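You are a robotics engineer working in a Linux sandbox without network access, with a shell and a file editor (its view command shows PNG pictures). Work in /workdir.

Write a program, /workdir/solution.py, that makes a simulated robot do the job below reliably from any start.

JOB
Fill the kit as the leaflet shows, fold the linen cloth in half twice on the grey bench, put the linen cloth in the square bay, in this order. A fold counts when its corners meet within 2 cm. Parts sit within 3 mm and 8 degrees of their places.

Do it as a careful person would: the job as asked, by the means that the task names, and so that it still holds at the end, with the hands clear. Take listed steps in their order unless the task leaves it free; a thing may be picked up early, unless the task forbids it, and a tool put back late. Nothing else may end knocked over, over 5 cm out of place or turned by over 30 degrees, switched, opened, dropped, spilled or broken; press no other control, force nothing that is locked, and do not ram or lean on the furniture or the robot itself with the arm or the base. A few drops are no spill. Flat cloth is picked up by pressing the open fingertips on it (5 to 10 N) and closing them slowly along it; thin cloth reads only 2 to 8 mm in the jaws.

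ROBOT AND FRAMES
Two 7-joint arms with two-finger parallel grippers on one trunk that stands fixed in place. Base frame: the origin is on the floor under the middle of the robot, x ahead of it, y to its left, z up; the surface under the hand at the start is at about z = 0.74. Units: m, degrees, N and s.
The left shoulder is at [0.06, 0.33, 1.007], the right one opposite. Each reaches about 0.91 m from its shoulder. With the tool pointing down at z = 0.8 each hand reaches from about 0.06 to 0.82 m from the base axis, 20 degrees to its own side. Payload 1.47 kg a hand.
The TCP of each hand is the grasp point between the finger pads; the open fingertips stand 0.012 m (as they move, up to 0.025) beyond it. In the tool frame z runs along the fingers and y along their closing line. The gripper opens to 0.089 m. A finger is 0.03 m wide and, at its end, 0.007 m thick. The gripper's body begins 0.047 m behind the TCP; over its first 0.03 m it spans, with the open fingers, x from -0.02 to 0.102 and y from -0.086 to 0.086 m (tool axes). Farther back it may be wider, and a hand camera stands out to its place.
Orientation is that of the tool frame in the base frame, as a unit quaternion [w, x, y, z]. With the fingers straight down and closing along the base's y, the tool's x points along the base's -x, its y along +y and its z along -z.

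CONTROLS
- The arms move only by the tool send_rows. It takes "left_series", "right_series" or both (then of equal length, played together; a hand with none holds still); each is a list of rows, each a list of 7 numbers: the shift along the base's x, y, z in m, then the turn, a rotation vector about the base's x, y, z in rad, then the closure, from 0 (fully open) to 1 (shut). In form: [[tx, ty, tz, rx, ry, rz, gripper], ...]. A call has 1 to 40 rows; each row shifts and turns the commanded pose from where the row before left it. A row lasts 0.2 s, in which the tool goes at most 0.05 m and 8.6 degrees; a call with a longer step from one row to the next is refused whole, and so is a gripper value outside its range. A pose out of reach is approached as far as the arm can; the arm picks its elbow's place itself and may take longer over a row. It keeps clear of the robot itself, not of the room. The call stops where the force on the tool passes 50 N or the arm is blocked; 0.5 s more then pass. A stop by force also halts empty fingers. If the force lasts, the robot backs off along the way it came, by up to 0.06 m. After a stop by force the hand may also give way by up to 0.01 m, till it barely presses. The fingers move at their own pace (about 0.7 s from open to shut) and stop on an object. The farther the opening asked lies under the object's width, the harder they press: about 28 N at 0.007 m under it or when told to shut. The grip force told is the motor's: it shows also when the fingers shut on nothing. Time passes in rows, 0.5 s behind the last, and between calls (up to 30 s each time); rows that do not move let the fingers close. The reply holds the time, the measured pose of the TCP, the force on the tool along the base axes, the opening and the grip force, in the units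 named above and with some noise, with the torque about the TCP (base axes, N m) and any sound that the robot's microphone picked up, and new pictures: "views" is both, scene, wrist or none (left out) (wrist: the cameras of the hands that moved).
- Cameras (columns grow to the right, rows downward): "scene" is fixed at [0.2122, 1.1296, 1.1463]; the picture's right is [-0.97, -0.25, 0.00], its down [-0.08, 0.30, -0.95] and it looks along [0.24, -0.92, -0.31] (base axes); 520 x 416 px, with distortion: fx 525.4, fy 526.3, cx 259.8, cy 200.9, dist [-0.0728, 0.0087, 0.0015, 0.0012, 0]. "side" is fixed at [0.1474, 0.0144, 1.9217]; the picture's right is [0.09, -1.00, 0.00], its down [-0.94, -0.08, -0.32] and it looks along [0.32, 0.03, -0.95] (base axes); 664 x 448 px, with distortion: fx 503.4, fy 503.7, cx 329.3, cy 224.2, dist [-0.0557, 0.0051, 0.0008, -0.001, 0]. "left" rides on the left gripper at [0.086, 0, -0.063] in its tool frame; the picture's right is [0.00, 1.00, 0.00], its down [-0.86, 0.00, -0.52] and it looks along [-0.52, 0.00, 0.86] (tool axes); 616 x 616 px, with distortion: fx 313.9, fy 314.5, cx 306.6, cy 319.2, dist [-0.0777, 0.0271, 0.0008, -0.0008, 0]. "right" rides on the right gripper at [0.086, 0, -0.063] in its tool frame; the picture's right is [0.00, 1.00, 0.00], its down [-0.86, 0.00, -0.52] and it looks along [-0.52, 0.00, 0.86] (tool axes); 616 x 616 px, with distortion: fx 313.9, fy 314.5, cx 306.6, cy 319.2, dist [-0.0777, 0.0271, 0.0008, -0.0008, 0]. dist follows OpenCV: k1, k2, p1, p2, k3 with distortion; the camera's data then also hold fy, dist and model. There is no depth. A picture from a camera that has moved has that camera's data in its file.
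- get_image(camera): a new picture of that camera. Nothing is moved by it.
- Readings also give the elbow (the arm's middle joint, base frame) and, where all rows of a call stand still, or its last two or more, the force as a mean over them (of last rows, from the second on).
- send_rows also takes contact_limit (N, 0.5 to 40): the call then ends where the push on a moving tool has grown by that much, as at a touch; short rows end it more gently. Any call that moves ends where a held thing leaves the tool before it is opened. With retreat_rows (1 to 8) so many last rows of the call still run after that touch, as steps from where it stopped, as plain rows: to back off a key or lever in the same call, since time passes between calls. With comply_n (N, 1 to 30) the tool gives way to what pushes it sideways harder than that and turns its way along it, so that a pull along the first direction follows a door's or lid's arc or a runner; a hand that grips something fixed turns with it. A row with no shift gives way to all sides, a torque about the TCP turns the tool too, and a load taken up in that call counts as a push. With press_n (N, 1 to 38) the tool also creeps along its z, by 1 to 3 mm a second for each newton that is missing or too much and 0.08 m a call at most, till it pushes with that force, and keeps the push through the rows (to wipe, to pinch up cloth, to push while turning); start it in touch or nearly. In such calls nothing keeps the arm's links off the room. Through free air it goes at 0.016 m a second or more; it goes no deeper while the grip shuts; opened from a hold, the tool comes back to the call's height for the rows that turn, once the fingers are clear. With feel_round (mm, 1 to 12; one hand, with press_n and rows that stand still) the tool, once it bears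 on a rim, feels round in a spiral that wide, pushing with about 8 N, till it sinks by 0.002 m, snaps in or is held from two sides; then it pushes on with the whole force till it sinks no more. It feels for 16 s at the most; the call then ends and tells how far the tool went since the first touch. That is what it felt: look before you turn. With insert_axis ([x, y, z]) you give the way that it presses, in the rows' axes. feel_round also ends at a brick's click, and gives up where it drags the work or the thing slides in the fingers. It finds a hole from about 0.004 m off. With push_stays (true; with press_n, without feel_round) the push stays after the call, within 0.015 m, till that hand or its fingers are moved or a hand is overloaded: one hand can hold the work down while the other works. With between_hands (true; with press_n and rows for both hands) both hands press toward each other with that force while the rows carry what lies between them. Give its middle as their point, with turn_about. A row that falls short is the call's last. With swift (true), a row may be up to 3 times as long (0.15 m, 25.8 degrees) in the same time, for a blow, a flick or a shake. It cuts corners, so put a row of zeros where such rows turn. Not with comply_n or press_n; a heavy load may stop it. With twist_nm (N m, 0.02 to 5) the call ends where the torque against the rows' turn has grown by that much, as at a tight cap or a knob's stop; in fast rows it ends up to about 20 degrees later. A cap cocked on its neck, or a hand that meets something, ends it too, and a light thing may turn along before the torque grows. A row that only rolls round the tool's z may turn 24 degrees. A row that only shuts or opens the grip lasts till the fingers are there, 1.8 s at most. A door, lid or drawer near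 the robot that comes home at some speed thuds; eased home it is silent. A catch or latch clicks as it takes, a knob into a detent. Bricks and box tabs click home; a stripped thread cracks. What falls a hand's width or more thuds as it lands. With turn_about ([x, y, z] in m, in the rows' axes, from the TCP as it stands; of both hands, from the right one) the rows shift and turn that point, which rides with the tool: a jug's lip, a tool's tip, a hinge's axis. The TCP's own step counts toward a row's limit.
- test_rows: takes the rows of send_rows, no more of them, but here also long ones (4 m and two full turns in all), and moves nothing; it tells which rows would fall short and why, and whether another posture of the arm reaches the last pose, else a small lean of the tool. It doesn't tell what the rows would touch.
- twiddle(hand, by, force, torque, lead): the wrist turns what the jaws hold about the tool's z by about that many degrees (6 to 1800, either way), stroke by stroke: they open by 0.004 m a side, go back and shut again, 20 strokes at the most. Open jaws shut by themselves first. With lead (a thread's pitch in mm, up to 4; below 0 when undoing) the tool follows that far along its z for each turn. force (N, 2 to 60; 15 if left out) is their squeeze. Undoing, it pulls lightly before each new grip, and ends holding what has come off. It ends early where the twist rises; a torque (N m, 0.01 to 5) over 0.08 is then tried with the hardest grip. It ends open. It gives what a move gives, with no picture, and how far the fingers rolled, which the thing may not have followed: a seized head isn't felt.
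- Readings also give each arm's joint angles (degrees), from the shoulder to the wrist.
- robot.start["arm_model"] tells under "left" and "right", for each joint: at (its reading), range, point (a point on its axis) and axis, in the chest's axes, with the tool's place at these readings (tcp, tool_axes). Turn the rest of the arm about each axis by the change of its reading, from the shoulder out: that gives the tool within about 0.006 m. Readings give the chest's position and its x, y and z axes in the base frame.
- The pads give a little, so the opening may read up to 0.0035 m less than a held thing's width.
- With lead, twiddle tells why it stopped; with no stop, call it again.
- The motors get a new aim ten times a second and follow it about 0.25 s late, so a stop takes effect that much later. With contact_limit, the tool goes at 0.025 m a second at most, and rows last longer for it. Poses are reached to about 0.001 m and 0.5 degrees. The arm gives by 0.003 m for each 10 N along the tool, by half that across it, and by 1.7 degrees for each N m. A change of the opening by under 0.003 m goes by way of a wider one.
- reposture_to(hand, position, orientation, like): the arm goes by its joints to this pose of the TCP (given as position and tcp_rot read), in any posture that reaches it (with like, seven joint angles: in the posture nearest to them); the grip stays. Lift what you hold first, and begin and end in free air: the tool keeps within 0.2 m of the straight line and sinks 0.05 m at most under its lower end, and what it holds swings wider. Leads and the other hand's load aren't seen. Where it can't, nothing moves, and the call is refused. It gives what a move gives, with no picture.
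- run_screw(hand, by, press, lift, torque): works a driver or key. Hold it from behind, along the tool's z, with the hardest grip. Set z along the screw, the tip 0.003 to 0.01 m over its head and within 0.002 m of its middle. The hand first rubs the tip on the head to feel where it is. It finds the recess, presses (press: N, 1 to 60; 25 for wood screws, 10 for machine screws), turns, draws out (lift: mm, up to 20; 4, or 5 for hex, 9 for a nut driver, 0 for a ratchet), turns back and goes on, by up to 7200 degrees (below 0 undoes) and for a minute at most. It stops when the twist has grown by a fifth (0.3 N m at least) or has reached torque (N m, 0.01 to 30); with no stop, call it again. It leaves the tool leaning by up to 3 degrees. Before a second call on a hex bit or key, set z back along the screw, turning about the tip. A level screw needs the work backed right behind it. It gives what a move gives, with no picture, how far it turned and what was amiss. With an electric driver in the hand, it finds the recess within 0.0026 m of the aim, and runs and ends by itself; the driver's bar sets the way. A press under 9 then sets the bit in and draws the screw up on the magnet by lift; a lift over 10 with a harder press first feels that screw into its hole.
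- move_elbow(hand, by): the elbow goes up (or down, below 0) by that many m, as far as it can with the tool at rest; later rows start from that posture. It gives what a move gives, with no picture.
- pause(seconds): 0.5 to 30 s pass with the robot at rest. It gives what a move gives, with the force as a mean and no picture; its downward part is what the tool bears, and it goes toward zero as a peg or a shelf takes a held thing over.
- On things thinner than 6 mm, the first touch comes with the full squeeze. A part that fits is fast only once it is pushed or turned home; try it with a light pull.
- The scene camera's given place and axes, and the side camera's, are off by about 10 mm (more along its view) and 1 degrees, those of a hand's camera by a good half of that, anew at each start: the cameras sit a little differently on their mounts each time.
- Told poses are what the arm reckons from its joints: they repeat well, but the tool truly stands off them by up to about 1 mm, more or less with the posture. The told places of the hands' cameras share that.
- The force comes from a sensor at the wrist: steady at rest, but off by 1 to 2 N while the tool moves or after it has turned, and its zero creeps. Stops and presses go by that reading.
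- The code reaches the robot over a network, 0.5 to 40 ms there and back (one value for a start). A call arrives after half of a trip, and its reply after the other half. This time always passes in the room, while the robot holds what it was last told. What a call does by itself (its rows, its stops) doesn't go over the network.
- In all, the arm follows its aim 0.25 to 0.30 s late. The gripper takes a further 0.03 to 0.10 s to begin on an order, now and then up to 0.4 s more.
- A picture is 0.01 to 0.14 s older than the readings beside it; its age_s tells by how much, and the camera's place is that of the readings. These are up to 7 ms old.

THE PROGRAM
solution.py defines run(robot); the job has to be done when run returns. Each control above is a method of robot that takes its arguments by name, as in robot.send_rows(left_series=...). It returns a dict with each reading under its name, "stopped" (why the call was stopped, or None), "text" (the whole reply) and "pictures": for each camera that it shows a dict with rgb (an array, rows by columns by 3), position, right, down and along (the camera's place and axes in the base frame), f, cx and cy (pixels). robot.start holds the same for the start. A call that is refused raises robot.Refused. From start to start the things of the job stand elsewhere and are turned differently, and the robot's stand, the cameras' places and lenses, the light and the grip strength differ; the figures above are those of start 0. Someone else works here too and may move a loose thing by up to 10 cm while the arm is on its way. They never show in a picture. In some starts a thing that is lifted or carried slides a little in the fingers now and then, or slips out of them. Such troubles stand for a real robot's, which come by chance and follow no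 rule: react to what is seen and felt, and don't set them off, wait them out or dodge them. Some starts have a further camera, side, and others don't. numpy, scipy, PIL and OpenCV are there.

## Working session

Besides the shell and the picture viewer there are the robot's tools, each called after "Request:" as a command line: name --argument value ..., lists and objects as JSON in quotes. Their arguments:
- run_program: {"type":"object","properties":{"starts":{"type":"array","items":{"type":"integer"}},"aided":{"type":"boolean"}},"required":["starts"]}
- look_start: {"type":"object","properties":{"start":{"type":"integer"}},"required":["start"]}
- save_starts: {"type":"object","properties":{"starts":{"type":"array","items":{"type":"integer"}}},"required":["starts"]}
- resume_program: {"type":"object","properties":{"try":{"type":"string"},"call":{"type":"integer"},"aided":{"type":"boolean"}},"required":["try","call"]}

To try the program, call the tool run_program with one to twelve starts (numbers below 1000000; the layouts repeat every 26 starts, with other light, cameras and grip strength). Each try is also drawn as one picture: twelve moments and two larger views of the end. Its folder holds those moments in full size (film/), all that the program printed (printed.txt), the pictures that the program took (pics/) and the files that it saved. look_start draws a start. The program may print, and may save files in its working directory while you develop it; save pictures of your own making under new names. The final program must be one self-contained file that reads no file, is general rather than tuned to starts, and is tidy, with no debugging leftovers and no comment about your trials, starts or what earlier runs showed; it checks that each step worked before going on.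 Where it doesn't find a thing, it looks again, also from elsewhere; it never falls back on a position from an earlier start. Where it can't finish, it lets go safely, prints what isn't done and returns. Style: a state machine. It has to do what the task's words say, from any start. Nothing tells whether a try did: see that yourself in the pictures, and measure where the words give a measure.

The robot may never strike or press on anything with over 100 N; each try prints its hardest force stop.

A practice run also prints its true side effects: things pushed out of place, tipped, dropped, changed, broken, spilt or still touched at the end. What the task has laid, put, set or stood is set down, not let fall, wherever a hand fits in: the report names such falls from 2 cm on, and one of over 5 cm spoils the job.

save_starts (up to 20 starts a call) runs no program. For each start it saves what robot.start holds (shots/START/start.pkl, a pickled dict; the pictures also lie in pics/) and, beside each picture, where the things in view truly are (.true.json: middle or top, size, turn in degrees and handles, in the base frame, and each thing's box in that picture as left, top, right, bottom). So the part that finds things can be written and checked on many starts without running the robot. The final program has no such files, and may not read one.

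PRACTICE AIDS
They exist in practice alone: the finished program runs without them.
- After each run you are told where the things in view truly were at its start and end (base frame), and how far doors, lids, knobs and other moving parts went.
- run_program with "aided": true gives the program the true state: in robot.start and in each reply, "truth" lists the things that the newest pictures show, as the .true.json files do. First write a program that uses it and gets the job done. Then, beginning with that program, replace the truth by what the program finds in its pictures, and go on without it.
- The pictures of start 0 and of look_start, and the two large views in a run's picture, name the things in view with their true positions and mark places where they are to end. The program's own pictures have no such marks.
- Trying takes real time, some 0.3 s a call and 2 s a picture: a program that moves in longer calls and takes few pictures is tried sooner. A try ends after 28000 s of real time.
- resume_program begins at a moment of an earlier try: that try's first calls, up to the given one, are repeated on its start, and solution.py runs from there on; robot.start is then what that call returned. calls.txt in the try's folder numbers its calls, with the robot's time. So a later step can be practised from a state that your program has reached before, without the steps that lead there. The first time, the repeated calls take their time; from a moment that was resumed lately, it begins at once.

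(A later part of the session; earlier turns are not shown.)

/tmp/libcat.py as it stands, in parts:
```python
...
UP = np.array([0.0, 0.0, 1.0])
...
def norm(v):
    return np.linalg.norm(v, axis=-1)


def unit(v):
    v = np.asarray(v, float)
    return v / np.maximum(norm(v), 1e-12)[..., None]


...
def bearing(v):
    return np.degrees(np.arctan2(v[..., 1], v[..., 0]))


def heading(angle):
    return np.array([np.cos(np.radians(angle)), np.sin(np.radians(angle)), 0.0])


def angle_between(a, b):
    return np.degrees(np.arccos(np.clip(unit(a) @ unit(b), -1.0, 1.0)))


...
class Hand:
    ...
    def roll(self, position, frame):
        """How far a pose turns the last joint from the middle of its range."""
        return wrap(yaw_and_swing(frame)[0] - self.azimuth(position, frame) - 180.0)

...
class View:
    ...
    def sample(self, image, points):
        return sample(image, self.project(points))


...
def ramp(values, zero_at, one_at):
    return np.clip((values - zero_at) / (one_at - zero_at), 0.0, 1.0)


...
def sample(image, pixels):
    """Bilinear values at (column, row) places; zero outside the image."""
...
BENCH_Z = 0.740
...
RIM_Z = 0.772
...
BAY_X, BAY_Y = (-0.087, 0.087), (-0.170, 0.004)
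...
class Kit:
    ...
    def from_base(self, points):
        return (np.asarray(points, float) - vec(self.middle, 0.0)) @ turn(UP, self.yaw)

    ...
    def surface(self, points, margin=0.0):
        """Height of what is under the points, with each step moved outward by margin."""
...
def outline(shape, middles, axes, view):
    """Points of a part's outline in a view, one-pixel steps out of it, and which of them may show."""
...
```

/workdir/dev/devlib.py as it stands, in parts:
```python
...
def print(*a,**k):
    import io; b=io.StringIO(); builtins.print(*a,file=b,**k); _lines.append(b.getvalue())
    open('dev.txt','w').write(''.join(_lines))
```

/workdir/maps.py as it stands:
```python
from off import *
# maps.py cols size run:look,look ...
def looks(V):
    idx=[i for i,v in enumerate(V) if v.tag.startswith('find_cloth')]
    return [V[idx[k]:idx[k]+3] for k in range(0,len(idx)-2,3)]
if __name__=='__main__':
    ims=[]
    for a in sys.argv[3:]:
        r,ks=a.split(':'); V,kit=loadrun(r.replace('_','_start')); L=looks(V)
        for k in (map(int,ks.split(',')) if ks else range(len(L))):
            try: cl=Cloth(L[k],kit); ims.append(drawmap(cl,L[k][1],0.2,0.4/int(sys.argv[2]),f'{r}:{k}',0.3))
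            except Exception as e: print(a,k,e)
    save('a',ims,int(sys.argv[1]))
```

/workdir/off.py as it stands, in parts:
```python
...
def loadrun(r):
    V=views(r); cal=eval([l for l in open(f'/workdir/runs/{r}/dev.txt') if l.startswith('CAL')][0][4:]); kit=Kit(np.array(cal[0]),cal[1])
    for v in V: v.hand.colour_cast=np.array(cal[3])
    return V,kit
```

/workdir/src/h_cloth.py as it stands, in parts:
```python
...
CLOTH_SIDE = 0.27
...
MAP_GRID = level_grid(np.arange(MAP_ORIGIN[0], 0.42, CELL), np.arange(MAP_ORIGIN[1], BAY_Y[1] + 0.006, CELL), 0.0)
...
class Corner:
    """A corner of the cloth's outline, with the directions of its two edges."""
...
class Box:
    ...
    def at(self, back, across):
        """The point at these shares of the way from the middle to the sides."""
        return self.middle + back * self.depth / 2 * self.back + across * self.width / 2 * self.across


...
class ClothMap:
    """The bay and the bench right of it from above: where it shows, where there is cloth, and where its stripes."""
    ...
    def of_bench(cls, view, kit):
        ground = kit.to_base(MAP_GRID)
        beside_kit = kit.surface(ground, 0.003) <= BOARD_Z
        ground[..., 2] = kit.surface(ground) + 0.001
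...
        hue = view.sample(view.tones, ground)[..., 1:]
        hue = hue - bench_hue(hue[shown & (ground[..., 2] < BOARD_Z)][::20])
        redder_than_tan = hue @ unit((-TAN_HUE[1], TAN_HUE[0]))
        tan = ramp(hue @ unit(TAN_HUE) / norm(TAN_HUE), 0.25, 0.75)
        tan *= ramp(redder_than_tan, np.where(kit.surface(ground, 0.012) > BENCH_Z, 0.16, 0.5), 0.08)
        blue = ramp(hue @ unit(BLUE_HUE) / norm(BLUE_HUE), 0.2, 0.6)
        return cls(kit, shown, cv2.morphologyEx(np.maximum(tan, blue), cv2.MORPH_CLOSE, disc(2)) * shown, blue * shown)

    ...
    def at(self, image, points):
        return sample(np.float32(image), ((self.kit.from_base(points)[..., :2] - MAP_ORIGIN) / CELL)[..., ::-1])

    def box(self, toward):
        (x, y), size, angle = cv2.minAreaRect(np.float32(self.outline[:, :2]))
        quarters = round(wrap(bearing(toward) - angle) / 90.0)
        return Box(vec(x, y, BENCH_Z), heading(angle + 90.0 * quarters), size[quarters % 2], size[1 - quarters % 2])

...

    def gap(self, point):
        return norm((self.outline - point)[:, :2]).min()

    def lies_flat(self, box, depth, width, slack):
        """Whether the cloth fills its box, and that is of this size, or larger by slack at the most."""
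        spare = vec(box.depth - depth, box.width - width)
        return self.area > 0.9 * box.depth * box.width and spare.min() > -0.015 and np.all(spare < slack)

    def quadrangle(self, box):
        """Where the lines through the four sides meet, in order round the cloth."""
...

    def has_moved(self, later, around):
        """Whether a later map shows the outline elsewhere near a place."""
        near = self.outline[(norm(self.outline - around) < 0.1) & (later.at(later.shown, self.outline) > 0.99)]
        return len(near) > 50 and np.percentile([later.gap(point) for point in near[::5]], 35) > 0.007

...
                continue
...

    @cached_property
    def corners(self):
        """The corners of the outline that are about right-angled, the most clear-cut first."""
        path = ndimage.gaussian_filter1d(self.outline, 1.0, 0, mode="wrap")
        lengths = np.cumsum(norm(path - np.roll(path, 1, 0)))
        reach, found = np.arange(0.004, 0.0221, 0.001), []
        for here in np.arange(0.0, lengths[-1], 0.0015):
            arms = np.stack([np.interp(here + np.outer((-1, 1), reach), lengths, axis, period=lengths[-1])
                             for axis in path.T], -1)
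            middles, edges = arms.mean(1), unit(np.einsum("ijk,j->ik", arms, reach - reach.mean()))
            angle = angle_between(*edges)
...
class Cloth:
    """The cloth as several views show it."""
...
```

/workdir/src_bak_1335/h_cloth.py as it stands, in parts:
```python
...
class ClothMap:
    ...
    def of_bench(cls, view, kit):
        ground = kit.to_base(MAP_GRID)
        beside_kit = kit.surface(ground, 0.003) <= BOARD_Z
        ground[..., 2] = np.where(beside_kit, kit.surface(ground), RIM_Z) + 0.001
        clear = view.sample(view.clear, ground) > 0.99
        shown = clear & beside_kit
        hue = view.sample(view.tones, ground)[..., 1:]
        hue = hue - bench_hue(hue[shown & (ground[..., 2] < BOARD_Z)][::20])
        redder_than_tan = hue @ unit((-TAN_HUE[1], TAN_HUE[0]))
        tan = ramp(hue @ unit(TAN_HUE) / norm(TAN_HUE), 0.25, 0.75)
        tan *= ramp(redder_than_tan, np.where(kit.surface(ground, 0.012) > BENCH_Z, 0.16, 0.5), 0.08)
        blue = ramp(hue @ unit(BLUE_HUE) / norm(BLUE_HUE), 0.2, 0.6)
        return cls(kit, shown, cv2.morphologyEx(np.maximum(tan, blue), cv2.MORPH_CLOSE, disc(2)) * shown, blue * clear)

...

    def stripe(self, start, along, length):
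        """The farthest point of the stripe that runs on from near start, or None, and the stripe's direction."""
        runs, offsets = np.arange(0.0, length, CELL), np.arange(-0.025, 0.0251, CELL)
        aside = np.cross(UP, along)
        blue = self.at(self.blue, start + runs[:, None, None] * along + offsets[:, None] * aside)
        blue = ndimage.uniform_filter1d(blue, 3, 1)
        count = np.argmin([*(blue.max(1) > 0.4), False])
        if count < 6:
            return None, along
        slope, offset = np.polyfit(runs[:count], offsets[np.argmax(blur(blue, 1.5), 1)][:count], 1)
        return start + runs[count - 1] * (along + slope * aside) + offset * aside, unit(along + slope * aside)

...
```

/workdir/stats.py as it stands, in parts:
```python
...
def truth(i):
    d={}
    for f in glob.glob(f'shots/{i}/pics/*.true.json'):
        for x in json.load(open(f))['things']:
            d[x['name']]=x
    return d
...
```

View /workdir/v/a.png

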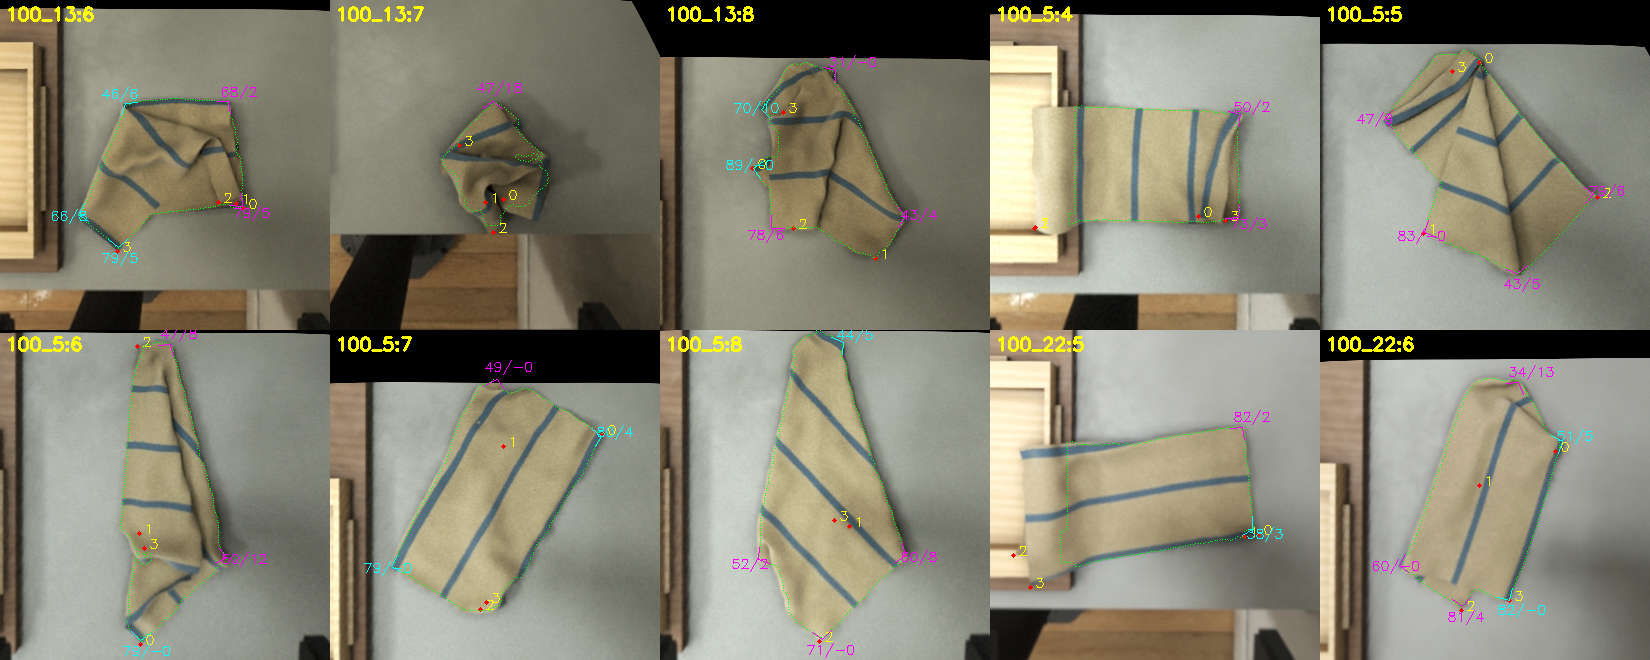

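```bash
cd /workdir && cp -r src src_bak_1335 && python3 - <<'E'
p='src/h_cloth.py'; s=open(p).read()
a=s.index("    def stripe(self, start, along, length):"); b=s.index("    def has_moved")
s=s[:a]+s[b:]
s=s.replace('''    def gap(self, point):
''','''    def right_of(self, y):
        """The part that lies right of a line along the kit's x."""
        return ClothMap(self.kit, self.shown, self.mask * (MAP_GRID[..., 1] < y), self.blue)

    def gap(self, point):
''')
s=s.replace('''    @cached_property
    def corners(self):
        """The corners of the outline that are about right-angled''','''    def hems(self):
        """Straight sides of the outline that run along or across the stripes, each as its two corners."""
        hull = cv2.approxPolyDP(cv2.convexHull(np.float32(self.outline[:, :2])), 0.007, True)[:, 0]
        hull = np.column_stack([hull, np.full(len(hull), BENCH_Z)])
        for before, start, end, after in zip(*(np.roll(hull, -shift, 0) for shift in range(4))):
            length, along = norm(end - start), unit(end - start)
            inward = np.cross(UP, along) * np.sign(np.cross(UP, along) @ (self.middle - start))
            if not 0.215 < length < CLOTH_SIDE + 0.025:
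                continue
            line = np.linspace(start + 0.02 * along, end - 0.02 * along, 100)
            slopes = np.gradient(self.at(self.blue, line[:, None] + np.arange(0.0, 0.09, 0.002)[:, None] * inward))
            grain = np.cos(np.angle(np.sum((slopes[1] + 1j * slopes[0]) ** 2)))
            score = ramp(abs(grain), 0.7, 0.9) * (0.85 + 0.15 * grain) * ramp(length, 0.2, 0.255)
            score *= ramp(max(self.gap(point) for point in line[::8]), 0.025, 0.012)
            yield [Corner(tip, np.array([way, inward]), np.zeros(2),
                          np.sqrt(score) * np.interp(angle_between(way, neighbour - tip), (45, 70, 115, 150), (0.3, 1, 1, 0.4)))
                   for tip, way, neighbour in ((start, along, before), (end, -along, after))]

    @cached_property
    def corners(self):
        """The corners of the outline that are about right-angled''')
s=s.replace('''        ground[..., 2] = np.where(beside_kit, kit.surface(ground), RIM_Z) + 0.001
        clear = view.sample(view.clear, ground) > 0.99
        shown = clear & beside_kit
''','''        ground[..., 2] = kit.surface(ground) + 0.001
        shown = beside_kit & (view.sample(view.clear, ground) > 0.99)
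''').replace("* shown, blue * clear)","* shown, blue * shown)")
open(p,'w').write(s)
E
cat > /tmp/a.py <<'F'
from maps import *
import glob,re
for r in sorted(glob.glob('runs/10[01]_*')):
    r=r[5:]; V,kit=loadrun(r); L=looks(V); txt=open(f'runs/{r}/dev.txt').read(); ov=re.findall(r'overhang (\S+)',txt); n=0
    for k,vs in enumerate(L):
        try: cl=Cloth(vs,kit)
        except Trouble: continue
        T=[v.truth['linen cloth'] for v in vs if 'linen cloth' in v.truth]
        if not T: continue
        C=np.array(T[0]['own_corners']); m=cl.map; K=kit.from_base(C)
        d=lambda c:f"c{norm((C-c.tip)[:,:2]).argmin()}:{norm((C-c.tip)[:,:2]).min()*1000:.0f}"
        if (K[:,1]>-0.175).sum()==2 and m.area>0.36*0.0729:
            if n: continue
            n+=1
            p=m.right_of(-0.245); b=p.box(heading(kit.yaw-90)); Q=p.quadrangle(b); far=(Q[0]+Q[1])/2; cut=(Q[2]+Q[3])/2; al=unit(far-cut)
            near=far+(BAY_Y[0]-kit.from_base(far)[1])/(al@heading(kit.yaw+90))*al
            print(r,k,'STRIP f%.2f'%(p.area/b.depth/b.width),'w',(norm(Q[[0,2]]-Q[[1,3]])*1000).round(),'len %.0f'%(norm(far-near)*1000),'x %.0f'%(kit.from_base(near)[0]*1000),'dir %.0f'%bearing(al),'gap',[round(p.gap(q)*1000) for q in Q[:2]],'ang %.0f'%angle_between(Q[0]-Q[1],al),ov[:1])
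        elif m.area<0.9*0.0729 or not m.lies_flat(m.box(heading(0)),.27,.27,.03):
            H=[f"{a.score*b.score:.2f} {d(a)} {d(b)}" for a,b in m.hems() if a.score*b.score>0.1]
            if H: print(r,k,'a%.2f'%(m.area/0.0729),H)
F
time ./py /tmp/a.py
```

```text
100_start0 3 STRIP f0.99 w [140. 133.] len 234 x -17 dir -91 gap [5, 2] ang 90 ['-23,26,-13']
100_start13 4 STRIP f0.96 w [137. 135.] len 237 x -34 dir -85 gap [2, 2] ang 90 ['-36,23,-14']
100_start2 3 STRIP f0.99 w [138. 137.] len 234 x 13 dir -90 gap [3, 4] ang 88 ['10,25,-15']
100_start22 5 STRIP f0.91 w [134. 135.] len 243 x -56 dir -80 gap [7, 4] ang 93 []
100_start22 6 a0.45 ['0.15 c1:112 c2:89']
100_start22 7 a0.49 ['0.68 c3:3 c0:3', '0.29 c1:112 c2:86']
100_start5 1 a0.83 ['0.13 c0:54 c3:1']
100_start5 4 STRIP f0.96 w [134. 136.] len 218 x -16 dir -91 gap [5, 0] ang 88 []
100_start5 5 a0.50 ['0.23 c2:3 c0:15']
100_start5 7 a0.54 ['0.48 c3:17 c0:1', '0.44 c1:78 c2:119']
100_start9 2 a0.92 ['0.70 c1:2 c0:2', '0.20 c0:2 c3:56']
100_start9 3 a0.45 ['0.13 c2:24 c3:3']
100_start9 6 STRIP f0.93 w [136. 139.] len 239 x -46 dir -82 gap [4, 2] ang 92 ['-46,21,-7']
100_start9 8 a0.50 ['1.00 c3:91 c1:131', '1.00 c0:2 c2:4']
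101_start0 3 STRIP f0.99 w [140. 134.] len 251 x -21 dir -89 gap [5, 1] ang 90 ['-26,10,5']
101_start1 1 a0.34 ['0.49 c0:12 c3:5']
101_start1 2 a0.52 ['0.52 c1:3 c0:7']
101_start13 4 STRIP f0.97 w [137. 136.] len 252 x -30 dir -87 gap [9, 2] ang 90 ['-32,8,7']
101_start14 4 STRIP f0.97 w [138. 136.] len 252 x -28 dir -87 gap [6, 2] ang 91 ['-33,10,4']
101_start18 3 STRIP f0.98 w [139. 133.] len 248 x -23 dir -89 gap [5, 2] ang 91 ['-23,13,-1']
101_start2 1 a0.95 ['0.53 c1:38 c2:2', '0.70 c2:2 c3:6', '1.00 c3:6 c0:5']
101_start21 3 STRIP f0.95 w [139. 134.] len 253 x -38 dir -85 gap [6, 2] ang 90 []
101_start3 3 STRIP f0.98 w [137. 134.] len 250 x -21 dir -89 gap [5, 2] ang 92 ['-24,12,2']
101_start4 3 STRIP f0.96 w [134. 136.] len 248 x -26 dir -87 gap [0, 2] ang 92 ['-22,13,4']
101_start6 2 a0.50 ['0.18 c3:43 c0:2']
101_start6 3 a0.41 ['0.56 c3:4 c0:36']
101_start6 4 a0.31 ['0.45 c0:3 c1:53']
101_start6 5 a0.31 ['0.23 c0:9 c1:50']
101_start7 3 STRIP f0.98 w [139. 134.] len 252 x -19 dir -89 gap [5, 2] ang 90 ['-24,7,6']
101_start9 2 a0.87 ['0.70 c1:2 c0:5']
101_start9 5 STRIP f0.97 w [139. 135.] len 251 x -7 dir -93 gap [3, 2] ang 90 ['None']
real	1m15.118s
user	1m15.091s
sys	0m1.984s
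```

```bash
cd /workdir; wc -l src/*.py; cat src/a_base.py src/b_motion.py
```

```text
    94 src/a_base.py
   279 src/b_motion.py
   107 src/c_camera.py
   231 src/d_kit.py
   241 src/e_parts.py
   158 src/f_plan.py
   174 src/g_filler.py
   228 src/h_cloth.py
   568 src/i_folder.py
   225 src/z_job.py
  2305 total
"""Fill the class kit, fold the linen cloth twice and lay it in the square bay.

The job runs as a state machine (class Job, at the end).  Everything is found
with the two hand cameras, which are first calibrated on the kit's pockets.
Lengths are in metres and angles in degrees unless a name says otherwise.
"""
import itertools
from collections import Counter
from contextlib import suppress
from dataclasses import dataclass, replace
from enum import Enum, auto
from functools import cached_property, lru_cache

import cv2
import numpy as np
from scipy import ndimage
from scipy.optimize import least_squares
from scipy.spatial.transform import Rotation


class Trouble(Exception):
    """A step did not work; the state machine decides what follows."""


# --------------------------------------------------------------------------
# Geometry
# --------------------------------------------------------------------------

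UP = np.array([0.0, 0.0, 1.0])
TOOL_DOWN = np.diag([-1.0, 1.0, -1.0])


def vec(*parts):
    return np.hstack(parts).astype(float)


def norm(v):
    return np.linalg.norm(v, axis=-1)


def unit(v):
    v = np.asarray(v, float)
    return v / np.maximum(norm(v), 1e-12)[..., None]


def wrap(angle):
    return (angle + 180.0) % 360.0 - 180.0


def bearing(v):
    return np.degrees(np.arctan2(v[..., 1], v[..., 0]))


def heading(angle):
    return np.array([np.cos(np.radians(angle)), np.sin(np.radians(angle)), 0.0])


def angle_between(a, b):
    return np.degrees(np.arccos(np.clip(unit(a) @ unit(b), -1.0, 1.0)))


def meeting_point(rays):
    """The point nearest to rays that are given by their starts and directions."""
    blind = [np.eye(3) - np.outer(along, along) for _, along in rays]
    return np.linalg.solve(sum(blind), sum(each @ start for each, (start, _) in zip(blind, rays)))


def turn(axis, angle):
    return from_rotvec(unit(axis) * np.radians(angle))


def from_rotvec(v):
    return cv2.Rodrigues(np.asarray(v, float))[0]


def to_rotvec(matrix):
    return Rotation.from_matrix(matrix).as_rotvec()


def swing(a, b):
    """Rotation vector of the least turn that takes direction a to direction b."""
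    return unit(np.cross(a, b)) * np.radians(angle_between(a, b))


def tool_frame(yaw, lean=0.0):
    """Fingers down with the camera toward -heading(yaw); lean tips them under the camera."""
    return turn(UP, yaw) @ turn([0, 1, 0], lean) @ TOOL_DOWN


def yaw_and_swing(frame):
    tip = swing(-UP, frame[:, 2])
    return bearing(-(from_rotvec(-tip) @ frame)[:, 0]), tip


# --------------------------------------------------------------------------
# Arms
# --------------------------------------------------------------------------

FULL_OPENING = 0.0887
TIP_BEYOND_TCP = 0.025
WRIST_BEHIND_TCP = 0.247
WRIST_OFFSET = 0.076
WRIST_RANGE = (0.165, 0.640)
UPPER_ARM, FOREARM = 0.298, 0.351
ROW_SHIFT = 0.04
ROW_TURN = 8.0
ROWS_PER_CALL = 40


def closure_for(opening):
    return float(np.clip(1.0 - opening / FULL_OPENING, 0.0, 1.0))


def tip_beyond(opening):
    """The fingers swing: the wider they stand, the less they reach beyond the TCP."""
    return TIP_BEYOND_TCP - 9.3 * (opening / 2 - 0.007) ** 2


def gripper_boxes(opening):
    """The gripper as boxes in the tool frame, each as its low and its high corner."""
    half, tip = opening / 2, tip_beyond(opening)
    finger = [((-0.0155, half, tip - 0.010), (0.0155, half + 0.0075, tip)),
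              ((-0.0160, half, tip - 0.050), (0.0160, half + 0.0135, tip - 0.010)),
              ((-0.0160, half, tip - 0.058), (0.0160, half + 0.0300, tip - 0.044)),
              ((-0.0160, half, tip - 0.100), (0.0160, half + 0.0500, tip - 0.056))]
    mirrored = [((low[0], -high[1], low[2]), (high[0], -low[1], high[2])) for low, high in finger]
    body = [((-0.024, -0.052, -0.080), (0.024, 0.052, -0.046)),
            ((-0.057, -0.052, -0.250), (0.060, 0.052, -0.078)),
            ((0.060, -0.026, -0.120), (0.106, 0.026, -0.060))]
    return np.array(finger + mirrored + body)


def gripper_points(position, frame, opening):
    boxes = gripper_boxes(opening)
    shares = np.array(list(itertools.product((0, 0.25, 0.5, 0.75, 1), (0, 0.5, 1), (0, 0.5, 1))))
    return position + (boxes[:, :1] + shares * (boxes[:, 1:] - boxes[:, :1])).reshape(-1, 3) @ frame.T


class Chain:
    """An arm's joints, from the model that the robot tells at the start."""

    def __init__(self, model, chest):
        self.rest = vec(model["at"])
        self.points = np.array(model["point"]) + vec(chest)
        self.axes = unit(model["axis"])
        self.limits = np.array(model["range"]).T
        self.tcp, self.frame = vec(model["tcp"]) + vec(chest), np.array(model["tool_axes"]).T

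    def pose(self, angles):
        """Place and frame of the tool, and point and axis of each joint."""
        frame, shift, points, axes = np.eye(3), np.zeros(3), [], []
        for point, axis, angle in zip(self.points, self.axes, angles - self.rest):
            points.append(frame @ point + shift)
            axes.append(frame @ axis)
            frame = frame @ turn(axis, angle)
            shift = points[-1] - frame @ point
        return frame @ self.tcp + shift, frame @ self.frame, np.array(points), np.array(axes)

    def solve(self, position, frame, angles, free=np.ones(7)):
        """Joint angles for a pose, found from the given ones; None if there are none."""
        for _ in range(60):
            at, turned, points, axes = self.pose(angles)
            error = vec(position - at, 0.3 * to_rotvec(frame @ turned.T))
            if norm(error) < 1e-3:
                return angles
            jacobian = np.vstack([np.cross(axes, at - points).T, 0.3 * axes.T]) * free
            step = jacobian.T @ np.linalg.solve(jacobian @ jacobian.T + 1e-4 * np.eye(6), error)
            angles = np.clip(angles + np.degrees(step) * min(1.0, 0.3 / (abs(step).max() + 1e-9)), *self.limits)
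        return None

    def elbow(self, angles):
        return self.pose(angles)[2][2]


@dataclass
class Way:
    """A waypoint; what is left out stays as it is."""
    position: np.ndarray = None
    frame: np.ndarray = None
    closure: float = None
    step: float = ROW_SHIFT
    rows: int = 1


class Hand:
    """One arm with its gripper and camera; keeps track of the commanded pose."""

    def __init__(self, rig, side):
        self.rig, self.side = rig, side
        model = rig.state["arm_model"][side]
        self.chain = Chain(model, rig.state["chest position"])
        self.shoulder = self.chain.points[0]
        self.mirror = np.sign(self.chain.axes[0, 2])
        self.closure = closure_for(self.opening)
        self.mount_error, self.colour_cast = np.zeros(6), np.zeros(2)
        self.resync()

    def reading(self, name):
        return np.array(self.rig.state[f"{self.side}_{name}"], float)

    @property
    def opening(self):
        return float(self.reading("opening"))

    @property
    def force(self):
        return self.reading("contact_force")

    def measured(self):
        w, x, y, z = self.reading("tcp_rot")
        return self.reading("position"), Rotation.from_quat([x, y, z, w]).as_matrix()

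    def resync(self):
        self.position, self.frame = self.measured()

    def azimuth(self, position, frame):
        return bearing(position - WRIST_BEHIND_TCP * frame[:, 2] - self.shoulder)

    def roll(self, position, frame):
        """How far a pose turns the last joint from the middle of its range."""
        return wrap(yaw_and_swing(frame)[0] - self.azimuth(position, frame) - 180.0)

    def reach_margin(self, position, frame):
        """Distance by which a pose lies inside the arm's range."""
        along = frame[:, 2]
        arm = position - WRIST_BEHIND_TCP * along - self.shoulder
        ahead = arm @ along
        span = np.hypot(ahead, norm(arm - ahead * along) - WRIST_OFFSET)
        return min(span - WRIST_RANGE[0], WRIST_RANGE[1] - span)

    def skeleton(self, position, frame):
        """Points along the middle of the links from the elbow to the gripper, with the elbow high."""
        along = frame[:, 2]
        knuckle = position - WRIST_BEHIND_TCP * along
        wrist = knuckle + WRIST_OFFSET * unit(np.cross(along, np.cross(along, knuckle - self.shoulder)))
        span, outward = norm(wrist - self.shoulder), unit(wrist - self.shoulder)
        ahead = min((UPPER_ARM ** 2 - FOREARM ** 2 + span ** 2) / (2 * span), UPPER_ARM)
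        elbow = self.shoulder + ahead * outward + np.sqrt(UPPER_ARM ** 2 - ahead ** 2) * unit(UP - outward[2] * outward)
        return np.vstack([np.linspace(elbow, wrist, 9), np.linspace(knuckle, position - 0.11 * along, 4)])

    def can_take(self, position, frame, margin=0.0):
        return self.reach_margin(position, frame) > margin and abs(self.roll(position, frame)) < 160.0

    def within_reach(self, way, margin=0.02):
        """The waypoint, drawn in or out as far as the arm's range asks."""
        outward = heading(bearing(way.position - self.shoulder))
        for shift in sorted(np.arange(-0.3, 0.2, 0.01), key=abs):
            if self.reach_margin(way.position + shift * outward, way.frame) > margin:
                return replace(way, position=way.position + shift * outward)
        raise Trouble("a pose was out of reach")

    def legs(self, ways):
        """Start and end of each leg, with yaws unwound so that the last joint stays in range."""
        yaw, tip = yaw_and_swing(self.frame)
        middle = self.azimuth(self.position, self.frame) - 180.0
        guess = middle - self.mirror * self.reading("joint angles")[6]
        here = vec(self.position, guess + wrap(yaw - guess), tip, self.closure)
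        frame, legs = self.frame, []
        for way in ways:
            there = here.copy()
            if way.position is not None:
                there[:3] = way.position
            if way.frame is not None:
                frame = way.frame
                yaw, there[4:7] = yaw_and_swing(frame)
                middle += wrap(self.azimuth(there[:3], frame) - 180.0 - middle)
                there[3] = middle + wrap(yaw - middle)
            if way.closure is not None:
                there[7] = way.closure
            turned = abs(there[3] - here[3]) + np.degrees(norm(there[4:7] - here[4:7]))
            count = max(way.rows, norm(there[:3] - here[:3]) / way.step, turned / ROW_TURN)
            legs.append((here, there, int(np.ceil(count - 1e-6))))
            here = there
        return legs

    def rows(self, legs):
        """Rows for send_rows, each with the commanded pose it leads to."""
        position, frame, rows = self.position, self.frame, []
        for here, there, count in legs:
            for share in np.arange(1, count + 1) / count:
                at = here + (there - here) * share
                new_frame = from_rotvec(at[4:7]) @ tool_frame(at[3])
                row = vec(at[:3] - position, to_rotvec(new_frame @ frame.T), np.clip(at[7], 0.0, 1.0))
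                position, frame = at[:3], new_frame
                rows.append((row.tolist(), position, frame))
        return rows

    def move(self, *ways, **options):
        return self.rig.play({self: self.rows(self.legs(ways))}, **options)

    def easy_posture(self, position, frame):
        """Joint angles for a pose, with the elbow high and not outside the shoulder."""
        def awkwardness(angles):
            elbow = self.chain.elbow(angles) - self.shoulder
            return 4.0 * max(0.0, -self.mirror * elbow[1]) + abs(angles[2]) / 1000.0

        azimuth, roll = self.azimuth(position, frame), self.roll(position, frame)
        postures = []
        for twist in (0.0, -20.0, 20.0, -40.0, 40.0):
            guess = vec(self.mirror * azimuth - twist, 0, twist, 90, 0, 80, -self.mirror * roll)
            postures.append(self.chain.solve(position, frame, guess, free=vec(1, 1, 0, 1, 1, 1, 1)))
        return min((angles for angles in postures if angles is not None), key=awkwardness, default=None)

    def travel(self, way):
        """A long move through free air that ends in an easy posture."""
        angles = self.easy_posture(way.position, way.frame)
        if angles is None:
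            raise Trouble("a pose was out of reach")
        x, y, z, w = Rotation.from_matrix(way.frame).as_quat()
        try:
            reply = self.rig.note(self.rig.robot.reposture_to(
                hand=self.side, position=way.position.tolist(), orientation=[w, x, y, z], like=angles.tolist()))
        except self.rig.robot.Refused as refusal:
            raise Trouble(f"move refused: {refusal}") from None
        self.resync()
        if reply["stopped"]:
            raise Trouble(reply["stopped"])

    def feasible(self, *ways):
        rows = [row for row, _, _ in self.rows(self.legs(ways))][:ROWS_PER_CALL]
        reply = self.rig.robot.test_rows(**{f"{self.side}_series": rows})
        return "would fall short" not in reply["text"]

    def look(self):
        self.rig.wait(0.5)
        reply = self.rig.note(self.rig.robot.get_image(camera=self.side))
        return View(reply["pictures"][self.side], self)


class Rig:
    """The robot with its latest readings."""

    def __init__(self, robot):
        self.robot = robot
        self.state = dict(robot.start)
        self.left, self.right = Hand(self, "left"), Hand(self, "right")

    def note(self, reply):
        self.state.update(reply)
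        return reply

    def wait(self, seconds):
        self.note(self.robot.pause(seconds=seconds))

    def together(self, ways, **options):
        """Move the hands so that each passes its waypoints at the same moments as the other."""
        legs = {hand: hand.legs(own) for hand, own in ways.items()}
        counts = np.max([[leg[2] for leg in own] for own in legs.values()], 0)
        return self.play({hand: hand.rows([(*leg[:2], count) for leg, count in zip(own, counts)])
                          for hand, own in legs.items()}, **options)

    def play(self, plans, **options):
        """Send the rows.  True where a touch that was asked for ended the move."""
        for first in range(0, len(next(iter(plans.values()))), ROWS_PER_CALL):
            part = {hand: rows[first:first + ROWS_PER_CALL] for hand, rows in plans.items()}
            series = {f"{hand.side}_series": [row[0] for row in rows] for hand, rows in part.items()}
            try:
                reply = self.note(self.robot.send_rows(views="none", **series, **options))
            except self.robot.Refused as refusal:
                raise Trouble(f"move refused: {refusal}") from None
            short = "out of reach" in reply["text"]
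            for hand, rows in part.items():
                row, hand.position, hand.frame = rows[-1]
                hand.closure = row[6]
                if reply["stopped"] or short or "press_n" in options:
                    hand.resync()
            if reply["stopped"] and ("as much as was asked" in reply["stopped"] or "feel_round" in options):
                return True
            if reply["stopped"] or short:
                raise Trouble(reply["stopped"] or "a pose was out of reach")
        return False
```

```bash
cd /workdir; cat src/h_cloth.py
```

```text
# --------------------------------------------------------------------------
# Seeing the cloth
# --------------------------------------------------------------------------

CLOTH_SIDE = 0.27
CELL = 0.001
MAP_ORIGIN = np.array([BENCH_FRONT + 0.002, BENCH_END + 0.01])
MAP_GRID = level_grid(np.arange(MAP_ORIGIN[0], 0.42, CELL), np.arange(MAP_ORIGIN[1], BAY_Y[1] + 0.006, CELL), 0.0)
TAN_HUE = (0.19, -0.335)
BLUE_HUE = (-0.34, 0.30)


@dataclass
class Corner:
    """A corner of the cloth's outline, with the directions of its two edges."""
    tip: np.ndarray
    edges: np.ndarray  # the bluer one first
    blue: np.ndarray  # for each edge, how much of it is lined by a stripe
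    score: float

    @property
    def inward(self):
        return unit(self.edges.sum(0))

    @property
    def striped(self):
        return self.blue[0] > 0.6 and self.blue[1] < 0.5


@dataclass
class Box:
    """The smallest rectangle around the cloth's outline."""
    middle: np.ndarray
    back: np.ndarray  # toward the edge that trailed when the cloth was laid
    depth: float
    width: float

    @property
    def across(self):
        return np.cross(self.back, UP)

    def at(self, back, across):
        """The point at these shares of the way from the middle to the sides."""
        return self.middle + back * self.depth / 2 * self.back + across * self.width / 2 * self.across


def disc(radius):
    return cv2.getStructuringElement(cv2.MORPH_ELLIPSE, (2 * radius + 1,) * 2)


def bench_hue(hues):
    """The least tan of the frequent hues."""
    if len(hues) < 100:
        raise Trouble("the bench does not show")
    tries = hues[::len(hues) // 50]
    counts = np.sum(norm(hues - tries[:, None]) < 0.08, 1)
    frequent = tries[counts > 0.3 * counts.max()]
    best = frequent[np.argmin(frequent @ TAN_HUE)]
    return np.median(hues[norm(hues - best) < 0.15], 0)


class ClothMap:
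    """The bay and the bench right of it from above: where it shows, where there is cloth, and where its stripes."""

    def __init__(self, kit, shown, cloth, blue):
        self.kit, self.shown, self.cloth, self.blue = kit, shown, cloth, blue
        mask = cv2.morphologyEx(np.uint8(cloth > 0.5), cv2.MORPH_OPEN, disc(1))
        contours = cv2.findContours(mask, cv2.RETR_EXTERNAL, cv2.CHAIN_APPROX_NONE)[0]
        contour = max(contours, key=cv2.contourArea, default=np.zeros((1, 1, 2), np.int32))
        self.mask = cv2.drawContours(np.zeros_like(mask), [contour], 0, 1, -1)
        self.area = self.mask.sum() * CELL ** 2
        if self.area < 0.004:
            raise Trouble("the cloth does not show")
        self.outline = self.to_base(contour[:, 0])
        self.middle = self.to_base(np.argwhere(self.mask).mean(0)[::-1])

    @classmethod
    def of_bench(cls, view, kit):
        ground = kit.to_base(MAP_GRID)
        beside_kit = kit.surface(ground, 0.003) <= BOARD_Z
        ground[..., 2] = kit.surface(ground) + 0.001
        shown = beside_kit & (view.sample(view.clear, ground) > 0.99)
        hue = view.sample(view.tones, ground)[..., 1:]
        hue = hue - bench_hue(hue[shown & (ground[..., 2] < BOARD_Z)][::20])
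        redder_than_tan = hue @ unit((-TAN_HUE[1], TAN_HUE[0]))
        tan = ramp(hue @ unit(TAN_HUE) / norm(TAN_HUE), 0.25, 0.75)
        tan *= ramp(redder_than_tan, np.where(kit.surface(ground, 0.012) > BENCH_Z, 0.16, 0.5), 0.08)
        blue = ramp(hue @ unit(BLUE_HUE) / norm(BLUE_HUE), 0.2, 0.6)
        return cls(kit, shown, cv2.morphologyEx(np.maximum(tan, blue), cv2.MORPH_CLOSE, disc(2)) * shown, blue * shown)

    @classmethod
    def of_bay(cls, view, kit):
        """The cloth is less red than wood that is as dark."""
        ground, (x, y, _) = kit.to_base(MAP_GRID + (FLOOR_Z + 0.004) * UP), np.moveaxis(MAP_GRID, -1, 0)
        shown = (view.sample(view.clear, ground) > 0.99) & (abs(x) < KIT_X[1]) & (y > KIT_Y[0])
        if not shown.any():
            raise Trouble("the bay does not show")
        warmth = view.sample(view.tones, ground) @ np.float32([0.3, 1.0, 0.0])
        cloth = ramp(np.percentile(warmth[shown], 80) - blur(warmth, 1.0), 0.05, 0.11)
        return cls(kit, shown, cv2.morphologyEx(cloth * shown, cv2.MORPH_OPEN, disc(4)), np.zeros_like(cloth))

    @classmethod
    def agreed(cls, maps):
        """What several maps have in common."""
        looks = np.sum([each.shown for each in maps], 0)
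        cloth = np.min([np.where(each.shown, each.cloth, looks > 0) for each in maps], 0)
        return cls(maps[0].kit, looks > 0, cloth, np.sum([each.blue for each in maps], 0) / np.maximum(looks, 1))

    def to_base(self, pixels):
        places = MAP_ORIGIN + CELL * np.asarray(pixels, float)[..., ::-1]
        return self.kit.to_base(np.concatenate([places, np.full_like(places[..., :1], BENCH_Z)], -1))

    def at(self, image, points):
        return sample(np.float32(image), ((self.kit.from_base(points)[..., :2] - MAP_ORIGIN) / CELL)[..., ::-1])

    def box(self, toward):
        (x, y), size, angle = cv2.minAreaRect(np.float32(self.outline[:, :2]))
        quarters = round(wrap(bearing(toward) - angle) / 90.0)
        return Box(vec(x, y, BENCH_Z), heading(angle + 90.0 * quarters), size[quarters % 2], size[1 - quarters % 2])

    def right_of(self, y):
        """The part that lies right of a line along the kit's x."""
        return ClothMap(self.kit, self.shown, self.mask * (MAP_GRID[..., 1] < y), self.blue)

    def gap(self, point):
        return norm((self.outline - point)[:, :2]).min()

    def lies_flat(self, box, depth, width, slack):
        """Whether the cloth fills its box, and that is of this size, or larger by slack at the most."""
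        spare = vec(box.depth - depth, box.width - width)
        return self.area > 0.9 * box.depth * box.width and spare.min() > -0.015 and np.all(spare < slack)

    def quadrangle(self, box):
        """Where the lines through the four sides meet, in order round the cloth."""
        lines = []
        for quarter in range(4):
            outward, along = (turn(UP, 90.0 * quarter) @ side for side in (box.back, box.across))
            depth, width = (box.width, box.depth) if quarter % 2 else (box.depth, box.width)
            u, v = ((self.outline - box.middle) @ np.array([along, outward]).T).T
            side = (abs(u) < 0.36 * width) & (v > depth / 2 - 0.04)
            offset, slope = least_squares(lambda line: 1000.0 * (line[0] + line[1] * u[side] - v[side]),
                                          (depth / 2, 0.0), loss="soft_l1").x
            lines.append(vec((outward - slope * along)[:2], offset))
        pairs = np.stack([lines, np.roll(lines, 1, 0)], 1)
        return box.middle + np.linalg.solve(pairs[..., :2], pairs[..., 2:])[..., 0] @ np.eye(3)[:2]

    def has_moved(self, later, around):
        """Whether a later map shows the outline elsewhere near a place."""
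        near = self.outline[(norm(self.outline - around) < 0.1) & (later.at(later.shown, self.outline) > 0.99)]
        return len(near) > 50 and np.percentile([later.gap(point) for point in near[::5]], 35) > 0.007

    def hems(self):
        """Straight sides of the outline that run along or across the stripes, each as its two corners."""
        hull = cv2.approxPolyDP(cv2.convexHull(np.float32(self.outline[:, :2])), 0.007, True)[:, 0]
        hull = np.column_stack([hull, np.full(len(hull), BENCH_Z)])
        for before, start, end, after in zip(*(np.roll(hull, -shift, 0) for shift in range(4))):
            length, along = norm(end - start), unit(end - start)
            inward = np.cross(UP, along) * np.sign(np.cross(UP, along) @ (self.middle - start))
            if not 0.215 < length < CLOTH_SIDE + 0.025:
                continue
            line = np.linspace(start + 0.02 * along, end - 0.02 * along, 100)
            slopes = np.gradient(self.at(self.blue, line[:, None] + np.arange(0.0, 0.09, 0.002)[:, None] * inward))
            grain = np.cos(np.angle(np.sum((slopes[1] + 1j * slopes[0]) ** 2)))
            score = ramp(abs(grain), 0.7, 0.9) * (0.85 + 0.15 * grain) * ramp(length, 0.2, 0.255)
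            score *= ramp(max(self.gap(point) for point in line[::8]), 0.025, 0.012)
            yield [Corner(tip, np.array([way, inward]), np.zeros(2),
                          np.sqrt(score) * np.interp(angle_between(way, neighbour - tip), (45, 70, 115, 150), (0.3, 1, 1, 0.4)))
                   for tip, way, neighbour in ((start, along, before), (end, -along, after))]

    @cached_property
    def corners(self):
        """The corners of the outline that are about right-angled, the most clear-cut first."""
        path = ndimage.gaussian_filter1d(self.outline, 1.0, 0, mode="wrap")
        lengths = np.cumsum(norm(path - np.roll(path, 1, 0)))
        reach, found = np.arange(0.004, 0.0221, 0.001), []
        for here in np.arange(0.0, lengths[-1], 0.0015):
            arms = np.stack([np.interp(here + np.outer((-1, 1), reach), lengths, axis, period=lengths[-1])
                             for axis in path.T], -1)
            middles, edges = arms.mean(1), unit(np.einsum("ijk,j->ik", arms, reach - reach.mean()))
            angle = angle_between(*edges)
            if not 45.0 < angle < 120.0:
                continue
            along = np.linalg.solve(np.column_stack([edges[0, :2], -edges[1, :2]]), (middles[1] - middles[0])[:2])
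            tip = middles[0] + along[0] * edges[0]
            inward = unit(edges.sum(0))
            if self.at(self.mask, tip + 0.012 * inward) < 0.5 or self.at(self.shown, tip + 0.01 * circle(8)).min() < 0.5:
                continue
            crooked = np.sqrt(np.mean(norm(np.cross(arms - middles[:, None], edges[:, None])) ** 2))
            flaws = vec((angle - 85.0) / 30.0, crooked / 0.001, norm(self.outline - tip).min() / 0.004)
            sideways = unit(inward - (edges @ inward)[:, None] * edges)
            blue = self.at(self.blue, tip + edges[:, None] * (reach + 0.004)[:, None] + 0.0035 * sideways[:, None]).mean(1)
            order = np.argsort(-blue)
            found.append(Corner(tip, edges[order], blue[order], float(np.exp(-0.5 * flaws @ flaws))))
        corners = []
        for corner in sorted(found, key=lambda corner: -corner.score):
            if all(norm(corner.tip - other.tip) > 0.015 for other in corners):
                corners.append(corner)
        return corners


class Cloth:
    """The cloth as several views show it."""

    def __init__(self, views, kit):
        self.views, self.maps = views, [ClothMap.of_bench(view, kit) for view in views]
        self.map = ClothMap.agreed(self.maps)

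    @cached_property
    def corners(self):
        """Corners that the views agree on, each at its height over the bench, the most clear-cut first."""
        heights, found = np.arange(0.0, 0.04, 0.001), []
        sightings = [(corner, view, corner.tip + np.outer(heights / (view.place[2] - BENCH_Z), view.place - corner.tip))
                     for view, each in zip(self.views, self.maps) for corner in each.corners]
        for corner, _, ray in sightings:
            support = np.array([other.score * np.exp(-0.5 * (norm(other_ray - ray) / 0.004) ** 2)
                                * (other.inward @ corner.inward > 0.7) for other, _, other_ray in sightings])
            level = np.argmax(support.sum(0) - heights)
            weights = support[:, level] / support[:, level].sum()
            tip, blue = (weights @ np.array(values) for values in zip(*((s[2][level], s[0].blue) for s in sightings)))
            score = support[:, level].sum() / len(self.views) * np.exp(-heights[level] / 0.04)
            found.append((score + 0.1 * corner.score, Corner(tip, corner.edges, blue, score)))
        corners = []
        for _, corner in sorted(found, key=lambda entry: -entry[0]):
            if all(norm((corner.tip - other.tip)[:2]) > 0.02 for other in corners):
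                corners.append(corner)
        return corners
```

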